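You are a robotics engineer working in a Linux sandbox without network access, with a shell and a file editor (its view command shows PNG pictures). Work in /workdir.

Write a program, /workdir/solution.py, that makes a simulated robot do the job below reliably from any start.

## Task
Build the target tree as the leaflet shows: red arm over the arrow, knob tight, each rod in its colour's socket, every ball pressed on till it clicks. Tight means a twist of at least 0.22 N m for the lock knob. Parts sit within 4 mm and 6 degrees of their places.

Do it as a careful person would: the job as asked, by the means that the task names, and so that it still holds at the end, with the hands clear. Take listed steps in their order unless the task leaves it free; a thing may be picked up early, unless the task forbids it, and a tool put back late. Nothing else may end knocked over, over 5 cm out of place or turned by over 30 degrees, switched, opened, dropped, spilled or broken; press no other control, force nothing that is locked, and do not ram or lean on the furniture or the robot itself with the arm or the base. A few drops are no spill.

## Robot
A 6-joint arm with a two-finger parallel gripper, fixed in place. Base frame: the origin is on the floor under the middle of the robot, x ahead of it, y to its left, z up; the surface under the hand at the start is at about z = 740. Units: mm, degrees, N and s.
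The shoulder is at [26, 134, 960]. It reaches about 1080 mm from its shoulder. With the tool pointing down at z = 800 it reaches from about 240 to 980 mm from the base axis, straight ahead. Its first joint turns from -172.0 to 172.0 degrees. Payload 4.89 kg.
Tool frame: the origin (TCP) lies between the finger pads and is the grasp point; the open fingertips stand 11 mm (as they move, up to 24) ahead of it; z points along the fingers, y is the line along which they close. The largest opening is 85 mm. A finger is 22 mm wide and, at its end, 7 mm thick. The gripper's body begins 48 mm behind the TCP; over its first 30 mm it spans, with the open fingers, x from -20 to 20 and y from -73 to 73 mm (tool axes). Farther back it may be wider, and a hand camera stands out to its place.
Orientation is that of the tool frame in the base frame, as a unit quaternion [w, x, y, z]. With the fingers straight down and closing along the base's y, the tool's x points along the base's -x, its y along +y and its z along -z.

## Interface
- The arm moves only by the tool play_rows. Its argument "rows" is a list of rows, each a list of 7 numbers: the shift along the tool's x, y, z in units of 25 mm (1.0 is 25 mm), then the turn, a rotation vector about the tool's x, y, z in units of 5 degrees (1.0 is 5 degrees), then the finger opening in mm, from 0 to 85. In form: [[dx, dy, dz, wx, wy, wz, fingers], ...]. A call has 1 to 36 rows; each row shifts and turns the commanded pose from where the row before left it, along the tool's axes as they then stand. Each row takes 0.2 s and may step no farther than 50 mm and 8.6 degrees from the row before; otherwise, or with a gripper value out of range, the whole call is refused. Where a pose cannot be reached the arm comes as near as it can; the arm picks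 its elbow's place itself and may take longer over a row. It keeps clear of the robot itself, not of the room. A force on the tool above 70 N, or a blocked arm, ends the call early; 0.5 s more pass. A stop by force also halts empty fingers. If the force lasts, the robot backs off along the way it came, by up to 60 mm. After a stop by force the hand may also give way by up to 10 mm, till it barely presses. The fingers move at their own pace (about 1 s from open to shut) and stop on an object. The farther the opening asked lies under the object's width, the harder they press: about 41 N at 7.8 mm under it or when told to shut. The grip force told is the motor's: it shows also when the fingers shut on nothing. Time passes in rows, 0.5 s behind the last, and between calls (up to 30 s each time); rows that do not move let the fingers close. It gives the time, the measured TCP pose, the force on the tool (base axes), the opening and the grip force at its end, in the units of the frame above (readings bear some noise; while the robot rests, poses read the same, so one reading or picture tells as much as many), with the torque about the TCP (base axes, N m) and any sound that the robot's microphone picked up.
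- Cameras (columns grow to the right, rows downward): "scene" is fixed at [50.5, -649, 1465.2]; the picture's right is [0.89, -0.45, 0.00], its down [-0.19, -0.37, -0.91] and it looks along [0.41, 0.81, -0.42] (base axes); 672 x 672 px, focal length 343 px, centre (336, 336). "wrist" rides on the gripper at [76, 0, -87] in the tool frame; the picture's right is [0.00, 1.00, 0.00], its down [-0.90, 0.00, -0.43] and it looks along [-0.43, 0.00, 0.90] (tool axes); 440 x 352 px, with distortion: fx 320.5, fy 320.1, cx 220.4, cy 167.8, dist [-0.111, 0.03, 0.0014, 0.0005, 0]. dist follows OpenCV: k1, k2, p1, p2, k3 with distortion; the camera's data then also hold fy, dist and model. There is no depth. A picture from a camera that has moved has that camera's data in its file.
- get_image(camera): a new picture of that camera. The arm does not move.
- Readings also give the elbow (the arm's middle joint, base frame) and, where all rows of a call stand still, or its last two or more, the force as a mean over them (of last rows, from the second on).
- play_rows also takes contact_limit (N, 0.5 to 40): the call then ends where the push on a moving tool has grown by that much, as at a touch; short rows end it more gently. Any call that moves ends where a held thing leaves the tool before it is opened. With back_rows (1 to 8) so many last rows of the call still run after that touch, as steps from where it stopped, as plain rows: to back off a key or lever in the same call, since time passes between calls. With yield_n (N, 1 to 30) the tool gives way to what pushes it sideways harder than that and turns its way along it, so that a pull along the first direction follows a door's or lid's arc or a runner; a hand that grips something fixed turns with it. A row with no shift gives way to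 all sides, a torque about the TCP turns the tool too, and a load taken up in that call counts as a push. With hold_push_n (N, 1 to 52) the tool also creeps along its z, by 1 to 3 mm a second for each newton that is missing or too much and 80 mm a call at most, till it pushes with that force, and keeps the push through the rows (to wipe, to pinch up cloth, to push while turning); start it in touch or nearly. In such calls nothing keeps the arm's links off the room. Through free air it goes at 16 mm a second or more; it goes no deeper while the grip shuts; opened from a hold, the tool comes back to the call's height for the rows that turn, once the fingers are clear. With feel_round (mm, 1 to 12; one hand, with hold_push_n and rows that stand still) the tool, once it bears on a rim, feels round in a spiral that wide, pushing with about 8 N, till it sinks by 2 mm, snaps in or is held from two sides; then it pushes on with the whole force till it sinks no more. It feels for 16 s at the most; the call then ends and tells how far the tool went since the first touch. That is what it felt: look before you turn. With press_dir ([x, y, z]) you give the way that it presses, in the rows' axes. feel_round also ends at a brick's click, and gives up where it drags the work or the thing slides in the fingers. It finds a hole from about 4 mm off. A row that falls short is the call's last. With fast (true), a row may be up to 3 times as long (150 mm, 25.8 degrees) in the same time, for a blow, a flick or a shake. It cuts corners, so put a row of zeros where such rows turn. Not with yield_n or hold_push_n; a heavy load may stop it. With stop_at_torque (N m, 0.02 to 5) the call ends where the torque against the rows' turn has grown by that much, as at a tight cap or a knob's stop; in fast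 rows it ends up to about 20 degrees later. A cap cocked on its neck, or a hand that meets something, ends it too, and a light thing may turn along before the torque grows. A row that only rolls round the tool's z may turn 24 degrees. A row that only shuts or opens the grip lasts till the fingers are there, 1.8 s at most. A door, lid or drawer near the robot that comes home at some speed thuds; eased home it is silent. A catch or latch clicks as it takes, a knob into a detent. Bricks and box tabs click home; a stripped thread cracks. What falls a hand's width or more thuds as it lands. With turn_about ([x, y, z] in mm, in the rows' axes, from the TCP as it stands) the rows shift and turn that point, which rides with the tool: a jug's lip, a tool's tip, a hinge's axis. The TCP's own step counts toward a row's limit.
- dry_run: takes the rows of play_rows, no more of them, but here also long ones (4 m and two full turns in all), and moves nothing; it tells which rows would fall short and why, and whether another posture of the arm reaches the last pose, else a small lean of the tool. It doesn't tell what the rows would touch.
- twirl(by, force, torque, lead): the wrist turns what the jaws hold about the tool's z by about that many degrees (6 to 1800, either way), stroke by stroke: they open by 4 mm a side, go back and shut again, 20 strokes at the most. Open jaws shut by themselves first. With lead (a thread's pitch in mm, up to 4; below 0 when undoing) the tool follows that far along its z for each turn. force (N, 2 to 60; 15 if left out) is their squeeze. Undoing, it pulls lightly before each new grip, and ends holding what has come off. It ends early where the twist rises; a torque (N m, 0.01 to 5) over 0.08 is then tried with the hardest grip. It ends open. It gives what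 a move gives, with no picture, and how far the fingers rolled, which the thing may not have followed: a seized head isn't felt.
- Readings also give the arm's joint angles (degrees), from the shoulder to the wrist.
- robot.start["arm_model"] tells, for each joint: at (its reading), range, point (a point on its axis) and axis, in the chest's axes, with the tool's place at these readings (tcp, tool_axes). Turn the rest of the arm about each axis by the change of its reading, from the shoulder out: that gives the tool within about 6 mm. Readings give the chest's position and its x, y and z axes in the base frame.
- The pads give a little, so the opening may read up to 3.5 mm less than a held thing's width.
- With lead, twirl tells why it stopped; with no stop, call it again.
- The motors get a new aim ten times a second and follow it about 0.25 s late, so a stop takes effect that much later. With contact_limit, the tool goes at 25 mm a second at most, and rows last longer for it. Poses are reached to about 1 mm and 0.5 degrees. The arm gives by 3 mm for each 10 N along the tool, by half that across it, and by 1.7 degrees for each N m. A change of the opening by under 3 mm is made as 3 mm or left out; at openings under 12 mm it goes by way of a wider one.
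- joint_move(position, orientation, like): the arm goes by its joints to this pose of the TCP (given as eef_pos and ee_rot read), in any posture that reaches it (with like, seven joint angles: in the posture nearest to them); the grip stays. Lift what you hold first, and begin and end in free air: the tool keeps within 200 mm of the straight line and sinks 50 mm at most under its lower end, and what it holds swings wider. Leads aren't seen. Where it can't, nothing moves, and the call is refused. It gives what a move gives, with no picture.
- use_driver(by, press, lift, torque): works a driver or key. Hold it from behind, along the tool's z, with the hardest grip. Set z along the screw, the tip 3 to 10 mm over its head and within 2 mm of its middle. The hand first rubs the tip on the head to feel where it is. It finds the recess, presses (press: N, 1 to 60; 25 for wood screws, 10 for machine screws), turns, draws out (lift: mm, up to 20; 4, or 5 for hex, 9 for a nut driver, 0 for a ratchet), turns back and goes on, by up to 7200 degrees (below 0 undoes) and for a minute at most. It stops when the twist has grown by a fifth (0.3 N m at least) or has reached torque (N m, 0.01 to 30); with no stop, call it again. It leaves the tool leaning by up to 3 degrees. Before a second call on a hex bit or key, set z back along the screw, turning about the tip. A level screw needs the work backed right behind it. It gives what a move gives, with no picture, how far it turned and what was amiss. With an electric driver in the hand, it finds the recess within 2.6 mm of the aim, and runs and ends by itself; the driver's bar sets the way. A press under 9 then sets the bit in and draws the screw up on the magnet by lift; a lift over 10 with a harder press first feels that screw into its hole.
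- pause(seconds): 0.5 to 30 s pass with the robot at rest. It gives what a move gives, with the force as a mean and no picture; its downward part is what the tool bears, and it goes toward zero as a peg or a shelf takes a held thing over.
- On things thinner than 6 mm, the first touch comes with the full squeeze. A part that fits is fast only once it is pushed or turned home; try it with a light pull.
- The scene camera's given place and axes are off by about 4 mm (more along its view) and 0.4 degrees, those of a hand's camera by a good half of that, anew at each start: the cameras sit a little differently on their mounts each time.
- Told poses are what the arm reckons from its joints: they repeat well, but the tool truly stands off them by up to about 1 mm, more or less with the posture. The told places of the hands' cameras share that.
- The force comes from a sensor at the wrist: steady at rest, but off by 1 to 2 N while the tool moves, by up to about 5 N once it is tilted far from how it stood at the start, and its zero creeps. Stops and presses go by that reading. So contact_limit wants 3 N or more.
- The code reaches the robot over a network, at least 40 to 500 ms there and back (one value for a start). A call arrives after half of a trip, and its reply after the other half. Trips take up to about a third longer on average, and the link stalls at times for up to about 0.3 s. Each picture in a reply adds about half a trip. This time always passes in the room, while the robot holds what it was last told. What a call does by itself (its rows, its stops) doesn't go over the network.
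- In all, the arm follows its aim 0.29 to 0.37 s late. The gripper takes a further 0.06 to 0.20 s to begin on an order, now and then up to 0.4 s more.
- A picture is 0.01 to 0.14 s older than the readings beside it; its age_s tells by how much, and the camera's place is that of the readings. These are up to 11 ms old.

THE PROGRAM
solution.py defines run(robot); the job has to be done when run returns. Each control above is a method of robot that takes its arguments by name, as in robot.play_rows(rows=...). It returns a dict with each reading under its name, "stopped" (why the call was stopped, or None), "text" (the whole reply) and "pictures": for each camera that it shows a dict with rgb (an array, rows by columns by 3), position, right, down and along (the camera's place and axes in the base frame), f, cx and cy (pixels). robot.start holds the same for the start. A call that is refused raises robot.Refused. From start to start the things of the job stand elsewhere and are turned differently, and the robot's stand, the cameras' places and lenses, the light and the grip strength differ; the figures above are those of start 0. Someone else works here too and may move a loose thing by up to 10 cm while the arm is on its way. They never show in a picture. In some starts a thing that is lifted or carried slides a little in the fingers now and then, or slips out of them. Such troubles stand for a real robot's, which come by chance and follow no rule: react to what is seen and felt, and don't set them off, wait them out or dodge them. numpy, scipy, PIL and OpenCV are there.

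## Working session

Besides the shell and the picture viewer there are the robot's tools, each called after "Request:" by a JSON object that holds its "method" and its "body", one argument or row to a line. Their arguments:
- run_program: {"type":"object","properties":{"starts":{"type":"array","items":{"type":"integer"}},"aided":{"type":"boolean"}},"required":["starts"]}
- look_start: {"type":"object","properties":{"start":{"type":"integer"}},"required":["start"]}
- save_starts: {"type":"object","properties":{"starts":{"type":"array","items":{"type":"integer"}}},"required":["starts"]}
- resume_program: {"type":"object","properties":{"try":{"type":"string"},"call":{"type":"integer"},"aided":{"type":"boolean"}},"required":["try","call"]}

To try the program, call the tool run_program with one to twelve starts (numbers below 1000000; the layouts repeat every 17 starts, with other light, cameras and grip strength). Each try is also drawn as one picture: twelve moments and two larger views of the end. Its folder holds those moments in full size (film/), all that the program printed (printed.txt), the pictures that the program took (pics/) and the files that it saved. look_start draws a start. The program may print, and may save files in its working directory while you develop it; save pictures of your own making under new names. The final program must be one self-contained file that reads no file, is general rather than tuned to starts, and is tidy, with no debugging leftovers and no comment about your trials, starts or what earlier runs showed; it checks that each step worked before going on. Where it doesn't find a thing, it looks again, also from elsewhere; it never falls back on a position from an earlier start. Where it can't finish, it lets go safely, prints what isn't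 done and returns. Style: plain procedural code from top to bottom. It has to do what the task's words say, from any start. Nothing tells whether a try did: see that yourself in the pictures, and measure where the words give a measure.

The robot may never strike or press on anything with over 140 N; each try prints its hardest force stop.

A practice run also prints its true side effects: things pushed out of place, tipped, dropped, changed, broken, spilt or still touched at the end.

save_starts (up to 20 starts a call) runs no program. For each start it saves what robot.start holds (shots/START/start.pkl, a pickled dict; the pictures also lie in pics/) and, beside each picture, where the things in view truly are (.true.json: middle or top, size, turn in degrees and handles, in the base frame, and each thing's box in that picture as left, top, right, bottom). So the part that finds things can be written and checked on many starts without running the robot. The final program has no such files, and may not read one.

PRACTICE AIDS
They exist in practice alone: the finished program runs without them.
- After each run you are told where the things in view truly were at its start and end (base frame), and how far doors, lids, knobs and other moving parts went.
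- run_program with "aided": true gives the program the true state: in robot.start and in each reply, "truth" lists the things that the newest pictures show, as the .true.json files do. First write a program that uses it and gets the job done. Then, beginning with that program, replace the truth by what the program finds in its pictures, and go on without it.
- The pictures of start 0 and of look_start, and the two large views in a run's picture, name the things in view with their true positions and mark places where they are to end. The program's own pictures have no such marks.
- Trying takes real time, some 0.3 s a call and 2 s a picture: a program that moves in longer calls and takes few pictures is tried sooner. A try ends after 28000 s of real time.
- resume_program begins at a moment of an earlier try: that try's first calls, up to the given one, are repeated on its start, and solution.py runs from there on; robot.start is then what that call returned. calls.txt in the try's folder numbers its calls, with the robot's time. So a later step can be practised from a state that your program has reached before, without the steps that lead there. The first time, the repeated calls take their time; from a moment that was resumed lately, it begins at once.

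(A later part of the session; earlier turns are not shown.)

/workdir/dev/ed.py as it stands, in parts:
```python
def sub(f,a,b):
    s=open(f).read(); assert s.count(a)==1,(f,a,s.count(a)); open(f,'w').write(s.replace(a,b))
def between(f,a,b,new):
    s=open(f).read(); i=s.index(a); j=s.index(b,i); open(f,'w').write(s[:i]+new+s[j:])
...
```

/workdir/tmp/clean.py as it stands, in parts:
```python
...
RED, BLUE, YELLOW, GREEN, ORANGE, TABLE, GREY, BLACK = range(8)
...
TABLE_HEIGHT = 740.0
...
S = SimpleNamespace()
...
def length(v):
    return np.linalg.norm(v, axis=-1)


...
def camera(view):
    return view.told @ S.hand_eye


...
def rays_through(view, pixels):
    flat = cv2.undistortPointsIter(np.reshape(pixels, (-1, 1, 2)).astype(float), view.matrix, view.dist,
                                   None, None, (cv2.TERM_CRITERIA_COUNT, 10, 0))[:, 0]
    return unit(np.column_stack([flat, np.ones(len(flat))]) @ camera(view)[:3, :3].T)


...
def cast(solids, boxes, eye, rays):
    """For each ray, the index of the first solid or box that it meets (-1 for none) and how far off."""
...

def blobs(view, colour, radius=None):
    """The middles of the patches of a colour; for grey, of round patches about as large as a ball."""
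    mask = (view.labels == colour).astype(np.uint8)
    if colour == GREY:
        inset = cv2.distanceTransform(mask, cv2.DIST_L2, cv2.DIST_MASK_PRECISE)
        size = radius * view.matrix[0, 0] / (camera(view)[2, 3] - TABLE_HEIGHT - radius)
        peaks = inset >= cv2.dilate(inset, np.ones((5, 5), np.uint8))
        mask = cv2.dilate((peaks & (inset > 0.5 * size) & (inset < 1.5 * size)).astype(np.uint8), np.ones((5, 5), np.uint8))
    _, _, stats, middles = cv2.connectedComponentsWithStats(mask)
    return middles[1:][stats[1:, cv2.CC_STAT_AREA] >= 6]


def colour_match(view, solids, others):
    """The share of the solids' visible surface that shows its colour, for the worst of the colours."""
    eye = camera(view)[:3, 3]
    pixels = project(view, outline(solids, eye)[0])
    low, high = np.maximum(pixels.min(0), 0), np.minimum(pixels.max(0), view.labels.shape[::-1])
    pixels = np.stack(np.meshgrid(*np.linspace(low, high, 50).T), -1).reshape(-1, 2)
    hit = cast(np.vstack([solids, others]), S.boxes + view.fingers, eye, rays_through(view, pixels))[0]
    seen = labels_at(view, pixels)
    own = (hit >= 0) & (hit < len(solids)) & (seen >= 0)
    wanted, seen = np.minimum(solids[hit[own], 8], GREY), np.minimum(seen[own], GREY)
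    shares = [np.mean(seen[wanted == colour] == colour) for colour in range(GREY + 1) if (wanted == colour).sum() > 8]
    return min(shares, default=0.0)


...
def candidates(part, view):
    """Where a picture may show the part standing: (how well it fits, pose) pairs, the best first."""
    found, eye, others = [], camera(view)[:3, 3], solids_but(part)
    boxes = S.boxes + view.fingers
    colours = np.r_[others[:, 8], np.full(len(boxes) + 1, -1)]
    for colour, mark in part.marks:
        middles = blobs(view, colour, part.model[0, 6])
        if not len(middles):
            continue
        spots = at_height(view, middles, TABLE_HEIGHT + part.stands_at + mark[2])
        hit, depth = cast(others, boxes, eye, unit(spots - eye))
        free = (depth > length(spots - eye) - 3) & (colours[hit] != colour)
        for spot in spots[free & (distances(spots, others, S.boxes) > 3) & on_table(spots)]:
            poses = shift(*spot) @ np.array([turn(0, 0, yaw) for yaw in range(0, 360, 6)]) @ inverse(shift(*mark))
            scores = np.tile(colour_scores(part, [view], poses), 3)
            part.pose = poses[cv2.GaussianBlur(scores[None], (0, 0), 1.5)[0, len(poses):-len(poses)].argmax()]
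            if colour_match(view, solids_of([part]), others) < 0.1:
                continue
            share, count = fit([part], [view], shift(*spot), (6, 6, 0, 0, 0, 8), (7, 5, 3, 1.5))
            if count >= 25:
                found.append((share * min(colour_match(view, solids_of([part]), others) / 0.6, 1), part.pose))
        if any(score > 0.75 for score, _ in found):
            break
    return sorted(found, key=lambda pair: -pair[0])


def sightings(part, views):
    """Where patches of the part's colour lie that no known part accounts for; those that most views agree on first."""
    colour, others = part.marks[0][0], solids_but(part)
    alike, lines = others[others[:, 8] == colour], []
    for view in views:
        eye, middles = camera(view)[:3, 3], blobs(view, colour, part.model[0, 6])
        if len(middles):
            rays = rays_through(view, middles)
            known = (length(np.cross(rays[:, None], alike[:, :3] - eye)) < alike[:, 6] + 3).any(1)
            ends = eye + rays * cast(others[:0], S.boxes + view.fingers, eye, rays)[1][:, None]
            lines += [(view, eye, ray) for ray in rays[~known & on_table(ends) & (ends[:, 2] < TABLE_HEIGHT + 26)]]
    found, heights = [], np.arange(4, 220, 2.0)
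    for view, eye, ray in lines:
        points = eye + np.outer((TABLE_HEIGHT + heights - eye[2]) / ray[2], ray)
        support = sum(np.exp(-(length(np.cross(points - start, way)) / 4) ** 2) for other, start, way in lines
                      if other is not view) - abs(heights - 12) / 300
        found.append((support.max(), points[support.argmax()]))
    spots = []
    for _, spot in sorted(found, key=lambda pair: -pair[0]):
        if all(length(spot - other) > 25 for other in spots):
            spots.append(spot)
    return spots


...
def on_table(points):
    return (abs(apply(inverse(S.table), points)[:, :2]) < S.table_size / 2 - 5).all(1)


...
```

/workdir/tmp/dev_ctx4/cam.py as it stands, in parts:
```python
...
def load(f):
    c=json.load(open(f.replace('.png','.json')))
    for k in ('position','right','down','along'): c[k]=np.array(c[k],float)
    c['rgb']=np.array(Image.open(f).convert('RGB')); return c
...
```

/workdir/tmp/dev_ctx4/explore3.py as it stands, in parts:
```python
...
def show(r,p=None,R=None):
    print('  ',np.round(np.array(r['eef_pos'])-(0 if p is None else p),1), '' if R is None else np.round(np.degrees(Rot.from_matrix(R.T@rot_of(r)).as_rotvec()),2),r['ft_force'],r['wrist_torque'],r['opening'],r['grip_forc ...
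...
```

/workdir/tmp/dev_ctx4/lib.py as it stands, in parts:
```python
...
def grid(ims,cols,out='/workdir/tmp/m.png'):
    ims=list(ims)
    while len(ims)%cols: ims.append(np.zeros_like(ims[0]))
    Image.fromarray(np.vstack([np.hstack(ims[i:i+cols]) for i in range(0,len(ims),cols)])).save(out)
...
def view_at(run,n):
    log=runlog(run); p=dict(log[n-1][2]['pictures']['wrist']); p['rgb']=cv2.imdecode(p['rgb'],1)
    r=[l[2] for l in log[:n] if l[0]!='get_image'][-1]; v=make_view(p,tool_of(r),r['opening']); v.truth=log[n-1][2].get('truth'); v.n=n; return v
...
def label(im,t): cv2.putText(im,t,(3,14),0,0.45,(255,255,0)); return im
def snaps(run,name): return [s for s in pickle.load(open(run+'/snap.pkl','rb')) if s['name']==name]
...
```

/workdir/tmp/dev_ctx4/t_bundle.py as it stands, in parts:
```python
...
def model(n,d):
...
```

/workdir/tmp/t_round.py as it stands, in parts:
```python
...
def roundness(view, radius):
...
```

```bash
cd /workdir; sed -n 300,570p dev/p4_job.py; cat dev/build.sh; cat tmp/t_round.py; cat dev/lib.py
```

```text
    def hover(gap):
        return place_of(seat) @ spin @ shift(0, 0, seat.depth + gap) @ inverse(part.in_hand)

    travel(hover(35))
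    for count in range(5):
        view = look()
        follow_held(view)
        follow_carrier(seat, view)
        off = step_between(hover(6) @ part.in_hand, part.pose)
        if count and length(off[:2]) < 0.8 and length(off[3:5]) < 1.5:
            break
        if not straight(hover(6), contact_limit=8):
            draw_back(place_of(seat), 20)
            raise Trouble(f"the {part.name} touched something on its way to its seat")
    return place_of(seat) @ spin


def lower(part, seat):
    """Lowers the part along the seat's axis till it touches."""
    straight(shift(*-(height_over(part, seat) + 6) * place_of(seat)[:3, 2]) @ S.tool, stride=2, contact_limit=4)


def draw_back(place, distance):
    straight(shift(*distance * place[:3, 2]) @ S.tool, stride=10)


def engage(part, seat):
    """Sets the held part on its post or stud, or into its hole."""
    for attempt in range(3):
        seated = line_up(part, seat)
        straight(seated @ shift(0, 0, -4) @ inverse(part.in_hand), stride=2, contact_limit=4)
        if not engaged(part, seat):
            press(-seated[:3, 2], 6, 6)
        if not engaged(part, seat) and attempt:
            press(-seated[:3, 2], 8, 4, feel_round=3)
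        if engaged(part, seat):
            return
        draw_back(seated, 15)
    raise Trouble(f"the {part.name} did not find its seat")


def wiggle(seat):
    """Circles and turns the held part a little while pressing it lightly onto its seat."""
    place = place_of(seat)
    poses = [place @ twist((1.3 * np.sin(a / 4) * np.cos(a), 1.3 * np.sin(a / 4) * np.sin(a), 0, 0, 0, 2 * np.sin(a / 2)))
             @ inverse(place) @ S.tool for a in np.linspace(0, 4 * np.pi, 21)]
    play([step_between(a, b) for a, b in zip(poses, poses[1:])], hold_push_n=5,
         press_dir=(-place[:3, 2] @ S.tool[:3, :3]).tolist())


def push_home(part, seat):
    """Pushes a hub or a rod down as far as it goes, gently; tells if that is home."""
    for _ in range(5):
        if height_over(part, seat) > 2:
            lower(part, seat)
        before = height_over(part, seat)
        press(-place_of(seat)[:3, 2], 8, 6)
        height = height_over(part, seat)
        if height < 2 or before - 1 < height < 6:
            return True
        if before - 1 < height:
            wiggle(seat)
    return False


def click_home(ball):
    """Presses a ball harder and harder till it clicks; tells if it did."""
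    for force in (12, 18, 26, 34):
        if not ball.clicked:
            press(-place_of(ball.seat)[:3, 2], force, 8)
    return ball.clicked


def release(part, away):
    """Takes the push off and opens the fingers."""
    press(-away, 1.5, 6)
    S.held = None
    set_fingers(max(part.widths[-1], S.reading["opening"]) + 10)


def clear_spot(part):
    """A spot with much room round it, close to the part, in easy reach and far from the tree and the table's edge."""
    x, y = S.table_size / 2 - 90
    grid = np.array(list(product(np.arange(-x, x, 25), np.arange(-y, y, 25), [0])))
    points = apply(S.table, grid)
    room = np.minimum(distances(points + 30 * UP, solids_but(part), S.boxes[1:]), 110)
    costs = (length(points - part.pose[:3, 3]) / 6 - room + 1e3 * (room < 20)
             + np.maximum(300 - length(points - S.foot.pose[:3, 3]), 0) / 2
             + np.maximum(abs(length((points - S.shoulder)[:, :2]) - 560) - 110, 0) / 1.5
             + np.maximum(abs(grid[:, :2]) - S.table_size / 2 + 220, 0).sum(1) / 4)
    return shift(*points[costs.argmin()])


def free_hole(part):
    """For a rod, a seat in the holder."""
    if part.kind != "rod" or S.holder.pose is None:
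        return None
    holes = np.array([(x, 0, part.stands_at) for x in HOLES])
    room = distances(apply(S.holder.pose, holes) + 30 * UP, solids_but(part), [])
    return new_seat(S.holder, shift(*holes[room.argmax()]), PIN_LENGTH)


def over_clear_spot(part):
    """The tool's pose that sets the held part on a clear spot of the table: a rod flat, others as upright as may be."""
    spot, slant = clear_spot(part), 90 * (part.kind == "rod")
    pitches = [turn(180, 0, 0) @ turn(0, angle, 0) for angle in range(-80, 81, 5)]
    for tool in sorted(pitches, key=lambda tool: abs(angle_between((tool @ part.in_hand)[:3, 2], UP) - slant)):
        solids = placed(part.model, tool @ part.in_hand)
        lows = solids[:, 2] - solids[:, 7] * abs(solids[:, 5]) - solids[:, 6] * np.sqrt(abs(1 - solids[:, 5] ** 2))
        tools = spot @ SPINS @ inverse(shift(*solids[:, :2].mean(0), lows.min() - 1)) @ tool
        costs = hold_costs(tools, spot, part.widths[-1] + 10, solids_but(part))
        if costs.min() < np.inf:
            break
    toward_robot = -(tools @ part.in_hand)[:, :3, 2] @ outward(spot[:3, 3])      # its top, for the next grasp
    return tools[(costs - 10 * toward_robot).argmin()]


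def put_down(part):
    """Stands a held rod in the holder, if it can go there. Else it sets the held part on the table."""
    hole = free_hole(part)
    if hole and seat_costs(part, hole, inverse(part.in_hand)).min() < np.inf:
        engage(part, hole)
        push_home(part, hole)
    else:
        travel(shift(0, 0, 25) @ over_clear_spot(part))
        straight(shift(0, 0, -40) @ S.tool, stride=3, contact_limit=4)
    release(part, UP)
    S.spilt = True
    draw_back(np.eye(4), 60)


# ---------------------------------------------------------------- mounting

def tighten(knob):
    """Turns the knob onto its thread while pushing lightly, then twirls it tight."""
    room, down = min(160 - posture(S.tool[None]).roll[0], 280), -knob.in_hand[:3, 2]
    play([np.r_[0, 0, 0, 8 * down]] * int(room / 8), hold_push_n=6, press_dir=down.tolist(),
         turn_about=knob.in_hand[:3, 3].tolist(), stop_at_torque=KNOB_TORQUE)
    height = TABLE_HEIGHT + POST_TOP - 4 + knob.grips[0] + fingertip(knob.widths[0]) - knob.bite
    release(knob, UP)
    straight(pose_at(np.r_[S.foot.pose[:2, 3], height][None], -UP[None], posture(S.tool[None]).roll)[0])
    for _ in range(4):
        reply = note(S.robot.twirl(by=1440, force=15, lead=1.25, torque=KNOB_TORQUE))
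        if reply["stopped"]:
            break
    S.opening = reply["opening"]
    if "twist" not in (reply["stopped"] or ""):
        knob.pose, S.spilt = None, True
        raise Trouble("the knob did not get tight")


def in_place(part, view):
    """Whether a picture shows a mounted part on its seat. If so, it is placed by that picture."""
    known = part.pose
    spread = {"hub": (0.3, 0.3, 0.3, 0, 0, 3), "rod": (0, 0, 1, 0.5, 0.5, 0)}.get(part.kind, (0.3, 0.3, 1, 0, 0, 0))
    share = fit([part], [view], known @ shift(0, 0, 10), spread)[0]
    off = step_between(place_of(part.seat), part.pose)
    if shows(part, view, share) and length(off[:3]) < 3 and (part is not S.hub or abs(off[5]) < 5):
        part.pose = part.pose @ shift(0, 0, -off[2])
        return True
    part.pose = known
    return False


def inspect(parts):
    """Looks at the tree from several sides till each of these parts has been seen in its place."""
    for height in (130, 190):
        for view in look_round(S.foot.pose[:3, 3] + 100 * UP, height):
            follow_carrier(S.hub.seat, view)
            parts = [part for part in parts if not in_place(part, view)]
        if not parts:
            return
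    for part in parts:
        part.built, part.pose, S.spilt = False, None, True
    raise Trouble("not seen on the tree: " + ", ".join(part.name for part in parts))


def mount(part):
    seat = part.seat
    if not engaged(part, seat):
        engage(part, seat)
    if part.kind == "knob":
        tighten(part)
    else:
        if not (click_home(part) if part.kind == "ball" else push_home(part, seat)):
            draw_back(place_of(seat), seat.depth + 15)
            raise Trouble(f"the {part.name} did not go home")
        release(part, place_of(seat)[:3, 2])
    part.pose, part.built = place_of(seat), True
    draw_back(part.pose, 60)
    if part.kind == "rod":      # its weight leans it outward in its socket
        part.pose = part.pose @ shift(0, 0, 10) @ turn(0, 1, 0) @ shift(0, 0, -10)
    view = look()
    follow_carrier(seat, view)
    if not in_place(part, view):
        inspect([part])


# ---------------------------------------------------------------- the job

def begin(robot):
    vars(S).clear()
    S.robot, S.held, S.opening, S.gain, S.hand_eye = robot, None, 85.0, None, np.eye(4)
    S.calibrated = S.spilt = False
    S.shoulder = np.add(robot.start["chest position"], robot.start["arm_model"]["point"][0])
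    note(robot.start)
    new_parts()
    find_table(robot.start["pictures"]["scene"])
    S.boxes = room_boxes()
    straight(shift(0, 0, max(TABLE_HEIGHT + SURVEY_HEIGHT - S.tool[2, 3], 0)) @ S.tool, stride=40)


def succeeds(step, *arguments):
    """Does a step. If it fails, says why and lifts the hand off whatever it is at."""
    try:
        step(*arguments)
        return True
    except (Trouble, S.robot.Refused) as trouble:
        print(trouble)
    try:
        straight(shift(0, 0, 40) @ S.tool, stride=8, contact_limit=15)
    except (Trouble, S.robot.Refused) as trouble:
        print(trouble)
    return False


def advance(failures):
    """Does the next step of the leaflet, or the last look. After a failure, it first looks where things are now."""
    due = [part for part in S.parts if not part.built]
    if not due:
        if failures:
            find_tree(survey(failures))
        inspect(S.parts[1:])
        S.done = True
        return
    part, rods = S.held or due[0], [part for part in due if part.kind == "rod"]
    if part.kind == "rod" and not S.held:       # they may go on in any order, so a troublesome one can wait
        part = rods[failures // 2 % len(rods)]
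    if S.held and failures % 2:
        find_tree(look_round(S.foot.pose[:3, 3], 260) if failures < 3 else survey(failures))
        if not S.hub.built:
            measure_foot()
    else:
        if S.held:
            put_down(part)
        if failures or part.pose is None:
            locate(part, failures)
        take(part)
    mount(part)


def run(robot):
    begin(robot)
    S.done, failures, most = False, 0, len(tree())
    while not S.done and failures < ATTEMPTS:
        succeeds(advance, failures)
        failures = 0 if len(tree()) > most else failures + 1
        most = max(most, len(tree()))
    for _ in range(2):
        if S.held and not succeeds(put_down, S.held):
            S.holder.pose = None
    succeeds(straight, shift(0, 0, 60) @ S.tool)
    if not S.done:
        print("Not done:", ", ".join(part.name for part in S.parts if not part.built) or "the last look at the tree")
#!/bin/bash
cd /workdir
cat dev/p[0-9]_*.py > tmp/clean.py
if [ "$1" = final ]; then cp tmp/clean.py solution.py; else cat tmp/clean.py dev/debug.py dev/snap.py $1 > solution.py; fi
python3 -m py_compile solution.py && rm -rf __pycache__ && wc -l solution.py
exec(open('/workdir/dev/lib.py').read())
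def roundness(view, radius):
    grey = view.rgb[..., 0]
    slope = cv2.Sobel(grey, cv2.CV_32F, 1, 0) + 1j * cv2.Sobel(grey, cv2.CV_32F, 0, 1)
    field = slope ** 2 / (abs(slope) ** 2 + G0 ** 2)
    size = radius * view.matrix[0, 0] / (camera(view)[2, 3] - TABLE_HEIGHT - radius)
    steps = np.arange(-int(1.4 * size) - 3, int(1.4 * size) + 4)
    spokes = steps + 1j * steps[:, None] + 1e-6
    scores = []
    for scale in SC:
        ring = np.exp(-((abs(spokes) - scale * size) / 1.0) ** 2)
        ring = ring / ring.sum() * (spokes / abs(spokes)) ** 2
        scores.append(cv2.filter2D(field.real, -1, ring.real) + cv2.filter2D(field.imag, -1, ring.imag))
    return np.max(scores, 0) * (view.labels == GREY), np.argmax(scores,0)
G0=float(sys.argv[1]); SC=0.7*1.09**np.arange(8)
T=[];F=[];SCL=[]
for run in ['018_start43','018_start44','018_start45','018_start49','017_start41','017_start37']:
    run='/workdir/runs/'+run
    for s in snaps(run,'find_all')[-2:]:
        _,vs=load(run,s)
        for v in vs:
            for rad,key in ((12.5,'target ball'),(17,'large target ball')):
                t0=time.time(); sc,am=roundness(v,rad); dt=time.time()-t0
                tr=[t for t in v.truth if t['name'].endswith('target ball')]
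                P=np.array([t['centre'] for t in tr]).reshape(-1,3); px=project(v,P)
                pk=(sc>=cv2.dilate(sc,np.ones((9,9))))&(sc>0.15); pts=np.argwhere(pk)[:,::-1]
                for q in pts:
                    if not len(px) or length(px-q).min()>8: F.append((sc[q[1],q[0]],run[-2:],v.n,*q,rad))
                for t,p,q in zip(tr,P,px):
                    eye=camera(v)[:3,3]
                    if t['name']==key and 14<q[0]<426 and 14<q[1]<338 and cast(np.zeros((0,10)),v.fingers,eye,unit(p-eye)[None])[0][0]<0 and p[2]<800:
                        u,w=np.rint(q).astype(int); win=sc[w-5:w+6,u-5:u+6]; T.append((win.max(),run[-2:],v.n,u,w,rad,p[2]));SCL.append(am[w-5:w+6,u-5:u+6].flat[win.argmax()])
print(dt,len(T),np.percentile([t[0] for t in T],[5,10,25,50,90]),np.bincount(SCL))
for t in sorted(T):
    if t[-1]>(762 if t[-2]==17 else 757): print('T',np.round(t[0],2),*t[1:])
print('low',[(round(float(t[0]),2),*t[1:3]) for t in sorted(T)[:10]])
F.sort(reverse=True); print([(th,sum(f[0]>th for f in F)) for th in (.2,.25,.3,.35,.4,.5)]); print([(round(float(f[0]),2),f[1],f[2],int(f[3]),int(f[4]),f[5]) for f in F[:10]])
import sys,pickle,glob,json,time,numpy as np
sys.path.insert(0,'/workdir/dev')
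from PIL import Image
np.set_printoptions(suppress=True,linewidth=200,precision=2)
for f in sorted(glob.glob('/workdir/dev/p[0-9]_*.py')): exec(compile(open(f).read(),f,'exec'))
from data import logs
PAL=np.array([[255,0,0],[0,0,255],[255,255,0],[0,200,0],[255,128,0],[0,110,110],[200,200,200],[0,0,0]],np.uint8)
def tool_of(r):
    w,x,y,z=r['ee_rot']; T=np.eye(4); T[:3,:3]=Rotation.from_quat([x,y,z,w]).as_matrix(); T[:3,3]=r['eef_pos']; return T
def show(v): return np.clip(v.rgb*140,0,255).astype(np.uint8)
def grid(ims,cols,out='/workdir/tmp/m.png'):
    ims=list(ims)
    while len(ims)%cols: ims.append(np.zeros_like(ims[0]))
    Image.fromarray(np.vstack([np.hstack(ims[i:i+cols]) for i in range(0,len(ims),cols)])).save(out)
def loadpic(f):
    c=json.load(open(f.replace('.png','.json'))); c['rgb']=np.array(Image.open(f).convert('RGB')); return c
def mk(name,model,pose): return SimpleNamespace(name=name,model=model,pose=pose)
def truth_parts(tr):
    P=[];B=[box(shift(500,300,720),(4000,4000,40))]
    for t in tr:
        n=t['name']; x,y,z=t['centre']; z0=t['foot_top_z'][0]; a=t['yaw']-90
        if 'foot' in n: P.append(mk('foot',foot_model(),shift(x,y,z0)@turn(0,0,a)))
        elif 'hub' in n: P.append(mk('hub',hub_model(),shift(x,y,z0)@turn(0,0,a)@shift(-4.6,0,0)))
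        elif 'knob' in n: P.append(mk('knob',knob_model(),shift(x,y,z0)))
        elif 'target rod' in n: P.append(mk(n.split()[0]+' rod',rod_model(COLOUR_NAMES.index(n.split()[0])),shift(x,y,z0)))
        elif 'large' in n: P.append(mk('large ball',ball_model(17,7.5),shift(x,y,z0)))
        elif 'target ball' in n: P.append(mk('ball',ball_model(12.5,6.5),shift(x,y,z0)))
        elif 'holder' in n: B.append(box(shift(x,y,z)@turn(0,0,t['yaw']),t['size']))
    return P,B
def overlay(v,parts,sc=3,size=None,reach=2):
    others=solids_of([p for p in S.parts if p.pose is not None and all(p is not q for q in parts)])
    e=match_edges(v,solids_of(parts),others,reach)
    im=cv2.resize(show(v),None,fx=sc,fy=sc,interpolation=cv2.INTER_CUBIC)
    c=np.array([220,176.])
    if e:
        uv=project(v,e.points); c=(uv.min(0)+uv.max(0))/2
        for (u,w),o,m in zip((uv+0.5)*sc-0.5,e.offset,e.merit):
            cv2.circle(im,(int(round(u)),int(round(w))),1,(255,255,255) if m>0.1 and abs(o)<0.8 else (255,0,255),-1)
    if size: im=cv2.getRectSubPix(im,(size,size),tuple(map(float,c*sc)))
    return im
_logs={}
def runlog(run):
    if run not in _logs: _logs.clear(); _logs[run]=pickle.load(open(run+'/log.pkl','rb'))[1]
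    return _logs[run]
def states(run):
    import os
    if not os.path.exists(run+'/states.pkl'): os.system(f'OMP_NUM_THREADS=1 python3 /workdir/dev/replay.py {run} >/dev/null')
    return pickle.load(open(run+'/states.pkl','rb'))
def view_at(run,n):
    log=runlog(run); p=dict(log[n-1][2]['pictures']['wrist']); p['rgb']=cv2.imdecode(p['rgb'],1)
    r=[l[2] for l in log[:n] if l[0]!='get_image'][-1]; v=make_view(p,tool_of(r),r['opening']); v.truth=log[n-1][2].get('truth'); v.n=n; return v
def restore(run,s):
    new_parts(); S.boxes,S.hand_eye,S.gain,S.tool,S.table,S.table_size,S.width=s['boxes'],s['he'],s['gain'],s['tool'],s['table'],s['size'],s['width']; S.shoulder=np.array([60,0,960.])
    for p,q,b in zip(S.parts,s['poses'],s['built']): p.pose,p.built=q,b
    S.held=S.parts[s['held'][0]] if s['held'] else None
    return view_at(run,s['n']),[S.parts[i] for i in s['parts']]
def label(im,t): cv2.putText(im,t,(3,14),0,0.45,(255,255,0)); return im
def snaps(run,name): return [s for s in pickle.load(open(run+'/snap.pkl','rb')) if s['name']==name]
def load(run,s):
    import copy; s=copy.deepcopy(s); vars(S).clear(); vars(S).update(s['S']); return s['args'],[view_at(run,n) for n in s['views']]
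def true_of(part,truth):
    key={'foot':'tree foot','hub':'hub','lock knob':'knob','large ball':'large'}.get(part.name) or ('target ball' if 'ball' in part.name else part.name.replace(' ',' target '))
    return [t for t in truth if key in t['name'] and (key!='target ball' or 'large' not in t['name'])]
```

```bash
cd /workdir; cat dev/debug.py dev/snap.py dev/x_drop.py; cat dev/t_fallen.py; OMP_NUM_THREADS=1 python3 tmp/t_round.py 0.18
```

```text
# ======== development wrapper
import pickle as _pickle, sys as _sys, time as _time, traceback as _tb
np.set_printoptions(suppress=True, linewidth=200, precision=1)
_LOG=[]; _D=SimpleNamespace(truth=None,n=0,out=[],hook=None)
def _say(*a):
    _D.out.append(' '.join(map(str,a)))
_print=print
def print(*a):
    _say('PRINT',*a); _print(*a)
class _Robot:
    def __init__(s,r): s.r=r; s.start=r.start; s.Refused=r.Refused
    def __getattr__(s,name):
        def f(**k):
            r=getattr(s.r,name)(**k); _D.n+=1
            _LOG.append((name,k,r))
            if name=='get_image': _D.truth=r.get('truth')
            else:
                keys=('clock','eef_pos','ee_rot','ft_force','wrist_torque','opening','grip_force','joint angles','elbow','joints allow','chest')
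                ex=' | '.join(l for l in r['text'].split('\n') if not l.startswith(keys)).replace('the force on the tool changed by as much as was asked; the commanded pose now lies on the row\'s line, as far along as the tool got','CONTACT')
                h=''
                if S.held and S.held.seat.carrier.pose is not None:
                    t=shift(*r['eef_pos']); t[:3,:3]=Rotation.from_quat(np.roll(r['ee_rot'],-1)).as_matrix(); h=(inverse(place_of(S.held.seat))@t@S.held.in_hand)[:3,3]
                    h='seat%s'%h if length(h)<80 else ''
                _say('  #%d'%_D.n,_sys._getframe(2).f_code.co_name,len(k.get('rows',[])),{a:b for a,b in k.items() if a not in('rows','press_dir','turn_about')} or '','t',r['clock'],r['eef_pos'],'F',r['ft_force'],'o',r['opening'],h,ex[:260])
            return r
        return f
def _true(part):
    if not _D.truth or part.pose is None or part.name in('tree','rod holder'): return ''
    key={'foot':'tree foot','hub':'hub','lock knob':'knob','large ball':'large'}.get(part.name) or ('target ball' if 'ball' in part.name else part.name.replace(' ',' target '))
    L={'foot':87,'hub':33,'lock knob':48,'large ball':41}.get(part.name) or (32 if 'ball' in part.name else ROD_LENGTHS[COLOUR_NAMES.index(part.name.split()[0])])
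    c=apply(part.pose,np.array([[4.2*(part.name=='hub'),0,L/2]]))[0]
    ts=[t for t in _D.truth if key in t['name']]
    if not ts: return ''
    t=min(ts,key=lambda t:length(c-t['centre']))
    s='err%s tilt %.1f/%s'%(c-t['centre'],np.degrees(np.arccos(np.clip(part.pose[2,2],-1,1))),t['tilt'])
    if part.name in('foot','hub'): s+=' yaw %.1f'%((heading(part.pose[:3,0])-t['yaw']+270)%360-180)
    return s
_fit=fit
def fit(parts,views,frame,*a,**k):
    p0=parts[0].pose; r=_fit(parts,views,frame,*a,**k); who=_sys._getframe(1).f_code.co_name
    if who not in('candidates','find_part','find_fallen') and not (who=='follow_held' and len(a)>1):
        d=step_between(frame,parts[0].pose@inverse(p0)@frame); p=parts[-1] if len(parts)==1 else parts[1]
        _say('    fit #%d'%_D.n,who,p.name,'%.2f/%d'%r,d,_true(p))
        if _D.hook: _D.hook(who,parts,views[-1])
    return r
def _wrap(name,after=None):
    f=globals()[name]
    def g(*a,**k):
        t=_time.time(); _say(name.upper(),getattr(a[0],'name','') if a else '')
        r=f(*a,**k)
        if after: _say('   ',name,'%.1fs'%(_time.time()-t),after(r,*a))
        return r
    globals()[name]=g
_wrap('find_all',lambda r,*a:[(p.name[-9:],None if p.pose is None else p.pose[:3,3].round().tolist(),*(() if p.pose is None or p.pose[2,2]>0.8 else ('lying',))) for p in S.parts]+[len(S.boxes)])
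_wrap('calibrate',lambda r,*a:step_between(np.eye(4),S.hand_eye).round(2).tolist())
_wrap('plan_grasp',lambda g,p,s:g and ('lean %.0f h%.0f bite %.0f o%.0f'%(np.degrees(np.arctan2(inverse(g.hold)[0,2],-g.hold[2,2])),g.height,fingertip(p.widths[-1])-g.pinch[2],g.opening),'roll %.0f tilt %.0f'%(posture((p.pose@g.hold)[None]).roll[0],np.degrees(np.arccos(np.clip(-(p.pose@g.hold)[2,2],-1,1)))),'seat' if s is p.seat else 'rest' if s else 'move'))
_wrap('find_fallen',lambda r,p,v,spot:('%.2f'%r,spot,_true(p)))
_wrap('sightings',lambda r,*a:np.round(r[:5]).tolist())
for _n in ('pick','mount','survey','put_down','wiggle','inspect'): _wrap(_n)
_fh=follow_held
def follow_held(view):
    p=S.held; g=p.as_gripped; _fh(view)
    if p.as_gripped is not g:
        pads=shift(*S.pinch); d=step_between(pads,p.as_gripped@inverse(g)@pads); _say('    SLID',d,_true(p)); _print('[slid]',p.name,d)
_run=run
def run(robot):
    t=_time.time()
    try: _run(_Robot(robot))
    except Exception: _say(_tb.format_exc()); _print(_tb.format_exc()[-500:])
    _print('built',sum(p.built for p in S.parts)-1,'of 13; sim %.0f s, real %.0f s, calls %d'%(S.reading['clock'],_time.time()-t,_D.n))
    _pickle.dump(_SNAP,open('snap.pkl','wb'))
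    open('debug.txt','w').write('\n'.join(_D.out))
    for name,k,r in _LOG:
        for p in r.get('pictures',{}).values(): p['rgb']=cv2.imencode('.png',p['rgb'])[1]
    _pickle.dump((robot.start,_LOG),open('log.pkl','wb'))


# ======== snapshots of the state for offline tests
import copy as _copy
_SNAP=[]
_look=look
def look():
    v=_look(); v.n=_D.n; return v
def _snap(name):
    f=globals()[name]
    def g(*a):
        vs=next((x for x in a if isinstance(x,list) and x and hasattr(x[0],'rgb')),[])
        st={k:v for k,v in vars(S).items() if k not in('robot','reading')}; st['reading']={'opening':S.reading['opening']}
        _SNAP.append(dict(name=name,n=_D.n,views=[v.n for v in vs],**_copy.deepcopy(dict(S=st,args=[None if x is vs else x for x in a]))))
        return f(*a)
    globals()[name]=g
for _n in ('find_fallen','find_all','plan_grasp','find_way'): _snap(_n)


# ======== recovery test: lets go of parts on the way, once each
_rng=np.random.default_rng(); _dropped=set(); _P=dict(hub=0.6,knob=0.7,ball=0.4,rod=0.3); ATTEMPTS=6
_travel=travel
def travel(goal):
    p=S.held
    if p and p.name not in _dropped:
        _dropped.add(p.name)
        if _rng.random()<_P[p.kind]:
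            steps,last=[],S.tool
            for leg in find_way(goal):
                for pose in leg: steps.append(step_between(last,pose)); last=pose
            k=min(int(_rng.random()*(len(steps)+1)),30); steps=steps[:k]+[STILL]*4
            rows=[[*map(float,np.asarray(s)/(25,25,25,5,5,5)),0.0 if i<k else p.widths[-1]+20.0] for i,s in enumerate(steps)]
            S.robot.play_rows(rows=rows); _say('DROP',p.name,k); _print('[drop]',p.name)
            S.held,p.pose,S.spilt,S.opening=None,None,True,p.widths[-1]+20.0; play([STILL]); raise Trouble('dropped')
    _travel(goal)
exec(open('/workdir/dev/lib.py').read())
# python3 dev/t_fallen.py kind RUNS: refits every find_fallen case
ims=[]
for run in sys.argv[2:]:
    for s in snaps(run,'find_fallen'):
        if sys.argv[1] not in s['args'][0].kind and sys.argv[1]!='all': continue
        (part,_,spot),views=load(run,s); t0=time.time(); r=find_fallen(part,views,spot)
        if part.kind=='ball' and part.pose is not None:
            middle = apply(part.pose, part.model[:1, :3])
            if distances(middle - (part.model[0, 6] + 3.5) * UP, solids_but(part), S.boxes)[0] > 0: part.pose = shift(*middle[0] - part.model[0, :3])
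        ts=true_of(part,sum((v.truth for v in views),[])); msg='-'
        if ts and part.pose is not None:
            sol=solids_of([part]); L={'hub':33,'lock knob':48,'large ball':41}.get(part.name) or (32 if 'ball' in part.name else ROD_LENGTHS[COLOUR_NAMES.index(part.name.split()[0])])
            c=apply(part.pose,np.array([[4.2*(part.name=='hub'),0,L/2]]))[0]; t=min(ts,key=lambda t:length(c-t['centre'])); e=c-t['centre']; tilt=np.degrees(np.arccos(np.clip(part.pose[2,2],-1,1)))
            bad=length(e)>2.5 or abs(tilt-t['tilt'])>5
            msg='err%s tilt %.0f/%s %s'%(e.round(1),tilt,t['tilt'],'BAD' if bad else '')
            if bad and len(ims)<12: ims+=[label(overlay(v,[part],3,330),'%s #%d'%(run[-2:],v.n)) for v in views]
        if 'BAD' in msg or r<0.6: print(run[-2:],s['n'],part.name[:18],'%.2f'%r,msg,'%.1fs'%(time.time()-t0))
        else: print('.',end='')
if ims: grid(ims,6 if len(ims)>6 else 3)
0.15787768363952637 114 [0.43 0.53 0.7  0.88 0.97] [23 17 17 19 20 12  2  4]
T 0.07 45 403 46 150 17 777.0
T 0.19 45 389 87 201 17 777.0
T 0.5 44 790 214 207 12.5 780.0
T 0.5 44 747 41 144 12.5 780.0
T 0.51 45 348 67 79 17 777.0
T 0.53 45 391 225 121 17 777.0
T 0.53 44 753 79 32 12.5 780.0
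T 0.53 43 595 138 74 12.5 761.0
T 0.54 43 628 93 145 12.5 766.0
T 0.56 44 796 180 159 12.5 780.0
T 0.57 45 401 189 58 17 777.0
T 0.59 43 618 131 196 12.5 766.0
T 0.6 44 749 232 240 12.5 780.0
T 0.63 43 620 208 88 12.5 761.0
T 0.64 44 794 318 135 12.5 780.0
T 0.64 43 595 154 144 12.5 766.0
T 0.64 43 620 275 116 12.5 766.0
T 0.65 45 350 275 188 17 777.0
T 0.66 43 628 30 121 12.5 761.0
T 0.67 44 792 358 147 12.5 780.0
T 0.68 45 356 345 90 17 777.0
T 0.69 43 618 70 173 12.5 761.0
T 0.71 43 626 167 23 12.5 761.0
T 0.71 44 751 218 180 12.5 780.0
T 0.71 45 393 393 30 17 777.0
T 0.74 43 626 240 53 12.5 766.0
T 0.77 43 601 214 32 12.5 766.0
T 0.84 43 597 335 183 12.5 761.0
T 0.91 43 599 351 108 12.5 761.0
T 0.94 43 599 351 173 12.5 766.0
low [(0.0, '41', 671), (0.07, '45', 403), (0.19, '45', 389), (0.23, '41', 653), (0.29, '41', 636), (0.31, '41', 655), (0.5, '44', 790), (0.5, '44', 747), (0.51, '45', 348), (0.53, '45', 391)]
[(0.2, np.int64(24816)), (0.25, np.int64(16109)), (0.3, np.int64(9575)), (0.35, np.int64(4988)), (0.4, np.int64(2216)), (0.5, np.int64(338))]
[(0.88, '44', 747, 351, 104, 12.5), (0.86, '43', 595, 274, 160, 12.5), (0.83, '37', 762, 130, 27, 12.5), (0.82, '49', 260, 123, 338, 12.5), (0.8, '37', 774, 24, 281, 12.5), (0.79, '37', 764, 240, 133, 12.5), (0.78, '37', 891, 21, 284, 12.5), (0.78, '37', 879, 131, 27, 12.5), (0.78, '37', 891, 21, 284, 17), (0.78, '49', 301, 361, 122, 12.5)]
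```

```bash
cd /workdir; cat >> tmp/t_round.py <<'E'
ims=[]
for f in F[:48]:
    run=glob.glob('/workdir/runs/01[78]_start'+f[1])[0]; load(run,snaps(run,'find_all')[-1]); v=view_at(run,f[2])
    ims.append(label(cv2.resize(cv2.getRectSubPix(show(v),(60,60),(float(f[3]),float(f[4]))),None,fx=2.5,fy=2.5),'%.2f %s'%(f[0],f[5])))
grid(ims,8)
E
sed -i 's/for f in F\[:48\]/for f in sorted(F[:192:4],key=lambda f:f[1])/' tmp/t_round.py
OMP_NUM_THREADS=1 python3 tmp/t_round.py 0.18 >/dev/null
```

```text
(no output)
```

View /workdir/tmp/m.png

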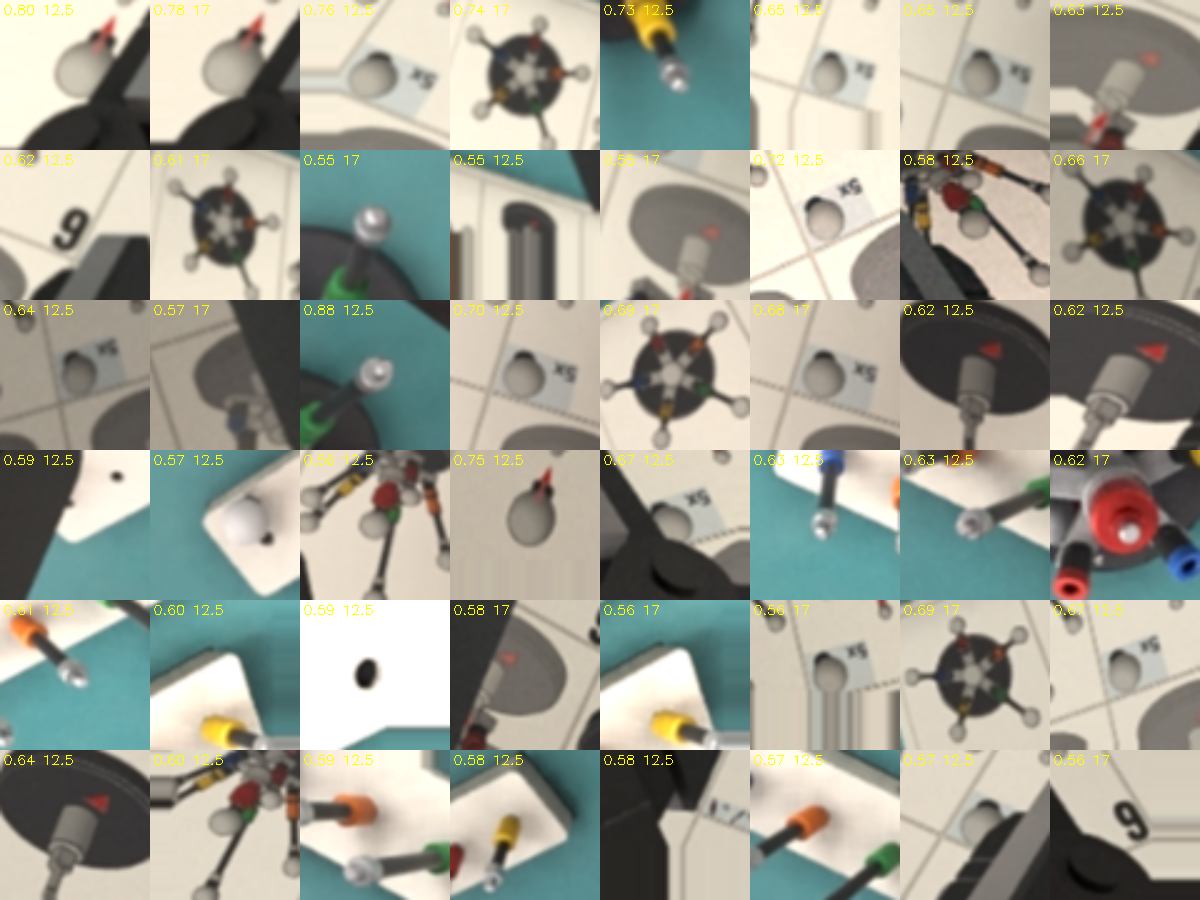

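```bash
cd /workdir; cat dev/t_survey.py; cat dev/ed.py; cp -r dev tmp/dev_ctx6
```

```text
exec(open('/workdir/dev/lib.py').read())
# python3 dev/t_survey.py RUNS: is every loose part found or sighted in each survey with something lying?
for run in sys.argv[1:]:
    seen=set()
    for s in snaps(run,'find_all'):
        _,views=load(run,s)
        tr={(t['name'],tuple(np.round(np.array(t['centre'])/6))):t for v in views for t in v.truth}.values()
        lying=[t for t in tr if t['tilt']>35 and t['centre'][2]>700 and 'leaflet' not in t['name']]
        key=tuple(sorted((t['name'],round(t['centre'][0]/20),round(t['centre'][1]/20)) for t in lying))
        if not lying or key in seen: continue
        seen.add(key); find_all(views); out=[]
        for t in lying:
            ps=[p for p in S.parts if not p.built and true_of(p,[t])]
            if not ps: continue
            c=np.array(t['centre']); mid=lambda p:apply(p.pose,p.model[:,:3]).mean(0)
            d=[length((mid(p)-c)[:2]) for p in ps if p.pose is not None]
            if d and min(d)<20: out.append('%s as standing %.0f'%(t['name'],min(d))); continue
            miss=[p for p in ps if p.pose is None]
            if not miss: out.append(t['name']+' FALSE FIND '+str([p.pose[:3,3].round() for p in ps])); continue
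            ss=sightings(miss[0],views); r=[i for i,q in enumerate(ss) if length(q-c)<(45 if 'rod' in t['name'] else 20)]
            out.append('%s %s sighting %s of %d'%(t['name'],t['centre'],r[0] if r else 'NONE',len(ss)))
        print(run[-2:],s['n'],out,flush=True)
def sub(f,a,b):
    s=open(f).read(); assert s.count(a)==1,(f,a,s.count(a)); open(f,'w').write(s.replace(a,b))
def between(f,a,b,new):
    s=open(f).read(); i=s.index(a); j=s.index(b,i); open(f,'w').write(s[:i]+new+s[j:])
m,v,mo,j=('dev/p1_model.py','dev/p2_vision.py','dev/p3_motion.py','dev/p4_job.py')
```

```bash
cd /workdir; (OMP_NUM_THREADS=1 timeout 550 python3 dev/t_survey.py runs/018_start4{3,4,5,9} runs/017_start{37,41} > tmp/o0.txt 2>&1 &) ; sleep 3; python3 - <<'E'
exec(open('dev/ed.py').read())
between(v,'def blobs(','def colour_match','''def roundness(view, radius):
    """For each pixel, how well the edges round it run in a ring about as large as a ball on the table."""
    slope = cv2.Sobel(view.rgb[..., 0], cv2.CV_32F, 1, 0) + 1j * cv2.Sobel(view.rgb[..., 0], cv2.CV_32F, 0, 1)
    ways = slope ** 2 / (abs(slope) ** 2 + 0.03)        # with doubled angles, so that lighter and darker count alike
    size = radius * view.matrix[0, 0] / (camera(view)[2, 3] - TABLE_HEIGHT - radius)
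    steps = np.arange(-int(1.4 * size) - 3, int(1.4 * size) + 4)
    spokes, scores = steps + 1j * steps[:, None] + 1e-6, []
    for scale in np.geomspace(0.7, 1.3, 8):
        ring = np.exp(-(abs(spokes) - scale * size) ** 2)
        ring = ring / ring.sum() * (spokes / abs(spokes)) ** 2
        scores.append(cv2.filter2D(ways.real, -1, ring.real) + cv2.filter2D(ways.imag, -1, ring.imag))
    return np.max(scores, 0)


def blobs(view, part, colour):
    """The middles of the patches of a colour, or of grey rings for a ball, and how much each of them counts."""
    if part.kind == "ball":
        score = roundness(view, part.model[0, 6]) * (view.labels == GREY)
        v, u = np.nonzero((score > 0.42) & (score >= cv2.dilate(score, np.ones((15, 15), np.uint8))))
        return np.column_stack([u, v]), 2 * score[v, u] - 0.7
    _, _, stats, middles = cv2.connectedComponentsWithStats((view.labels == colour).astype(np.uint8))
    middles = middles[1:][stats[1:, cv2.CC_STAT_AREA] >= 6]
    return middles, np.ones(len(middles))


''')
sub(v,"middles = blobs(view, colour, part.model[0, 6])\n        if not","middles = blobs(view, part, colour)[0]\n        if not")
between(v,"    alike, lines = others[others[:, 8] == colour], []","    spots = []\n",'''    alike, lines = others[(others[:, 8] == colour) & (others[:, 6] < 20)], []
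    for view in views:
        eye, (middles, weights) = camera(view)[:3, 3], blobs(view, part, colour)
        if len(middles):
            rays = rays_through(view, middles)
            known = (length(np.cross(rays[:, None], alike[:, :3] - eye)) < alike[:, 6] + 3).any(1)
            ends = eye + rays * cast(others[:0], S.boxes + view.fingers, eye, rays)[1][:, None]
            new = ~known & on_table(ends) & (ends[:, 2] < TABLE_HEIGHT + 26)
            lines += [(eye, ray, weight) for ray, weight in zip(rays[new], weights[new])]
    found, heights = [], np.arange(4, 220, 2.0)
    for eye, ray, _ in lines:
        points = eye + np.outer((TABLE_HEIGHT + heights - eye[2]) / ray[2], ray)
        support = sum(weight * np.exp(-(length(np.cross(points - start, way)) / 4) ** 2) for start, way, weight in lines
                      if start is not eye or way is ray) - abs(heights - 12) / 300
        found.append((support.max(), points[support.argmax()]))
''')
E
OMP_NUM_THREADS=1 timeout 550 python3 dev/t_survey.py runs/018_start4{3,4,5,9} runs/017_start{37,41} > tmp/o1.txt 2>&1; wait; echo OLD; cat tmp/o0.txt; echo NEW; cat tmp/o1.txt
```

```text
OLD
43 203 ['red target rod [650.0, 388.0, 752.0] sighting 0 of 1']
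43 256 ['red target rod [375.0, 603.0, 747.0] sighting 0 of 1']
43 466 ['target ball FALSE FIND [array([731., 262., 740.]), array([1248.,  120.,  740.])]']
44 84 ['lock knob [630.0, 481.0, 754.0] sighting 0 of 1']
44 172 ['lock knob [583.0, 401.0, 754.0] sighting 0 of 2']
45 227 ['large target ball FALSE FIND [array([607., 146., 740.])]']
49 149 ['large target ball FALSE FIND [array([576., 278., 740.])]']
37 131 ['lock knob [618.0, 641.0, 754.0] sighting 0 of 3']
37 304 ['green target rod [546.0, 306.0, 747.0] sighting 0 of 1']
37 342 ['green target rod [517.0, 295.0, 746.0] sighting 0 of 1']
37 501 ['red target rod [775.0, 367.0, 747.0] sighting 0 of 2']
37 535 ['red target rod [844.0, 434.0, 747.0] sighting 0 of 1']
37 612 ['red target rod [700.0, 359.0, 747.0] sighting 0 of 1']
37 714 ['target ball as standing 5']
NEW
43 203 ['red target rod [650.0, 388.0, 752.0] sighting 0 of 1']
43 256 ['red target rod [375.0, 603.0, 747.0] sighting 0 of 1']
43 466 ['target ball as standing 4']
44 84 ['lock knob [630.0, 481.0, 754.0] sighting 0 of 1']
44 172 ['lock knob [583.0, 401.0, 754.0] sighting 0 of 2']
45 227 ['large target ball FALSE FIND [array([607., 146., 740.])]']
49 149 ['large target ball [683.0, 433.0, 879.0] sighting 0 of 10']
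37 131 ['lock knob [618.0, 641.0, 754.0] sighting 0 of 3']
37 304 ['green target rod [546.0, 306.0, 747.0] sighting 0 of 1']
37 342 ['green target rod [517.0, 295.0, 746.0] sighting 0 of 1']
37 501 ['red target rod [775.0, 367.0, 747.0] sighting 0 of 2']
37 535 ['red target rod [844.0, 434.0, 747.0] sighting 0 of 1']
37 612 ['red target rod [700.0, 359.0, 747.0] sighting 0 of 1']
37 714 ['target ball as standing 5']
37 778 ['target ball as standing 5', 'target ball as standing 8']
37 895 ['target ball as standing 2']
41 172 ['large target ball as standing 8']
41 311 ['orange target rod [803.0, 189.0, 747.0] sighting 0 of 2']
```

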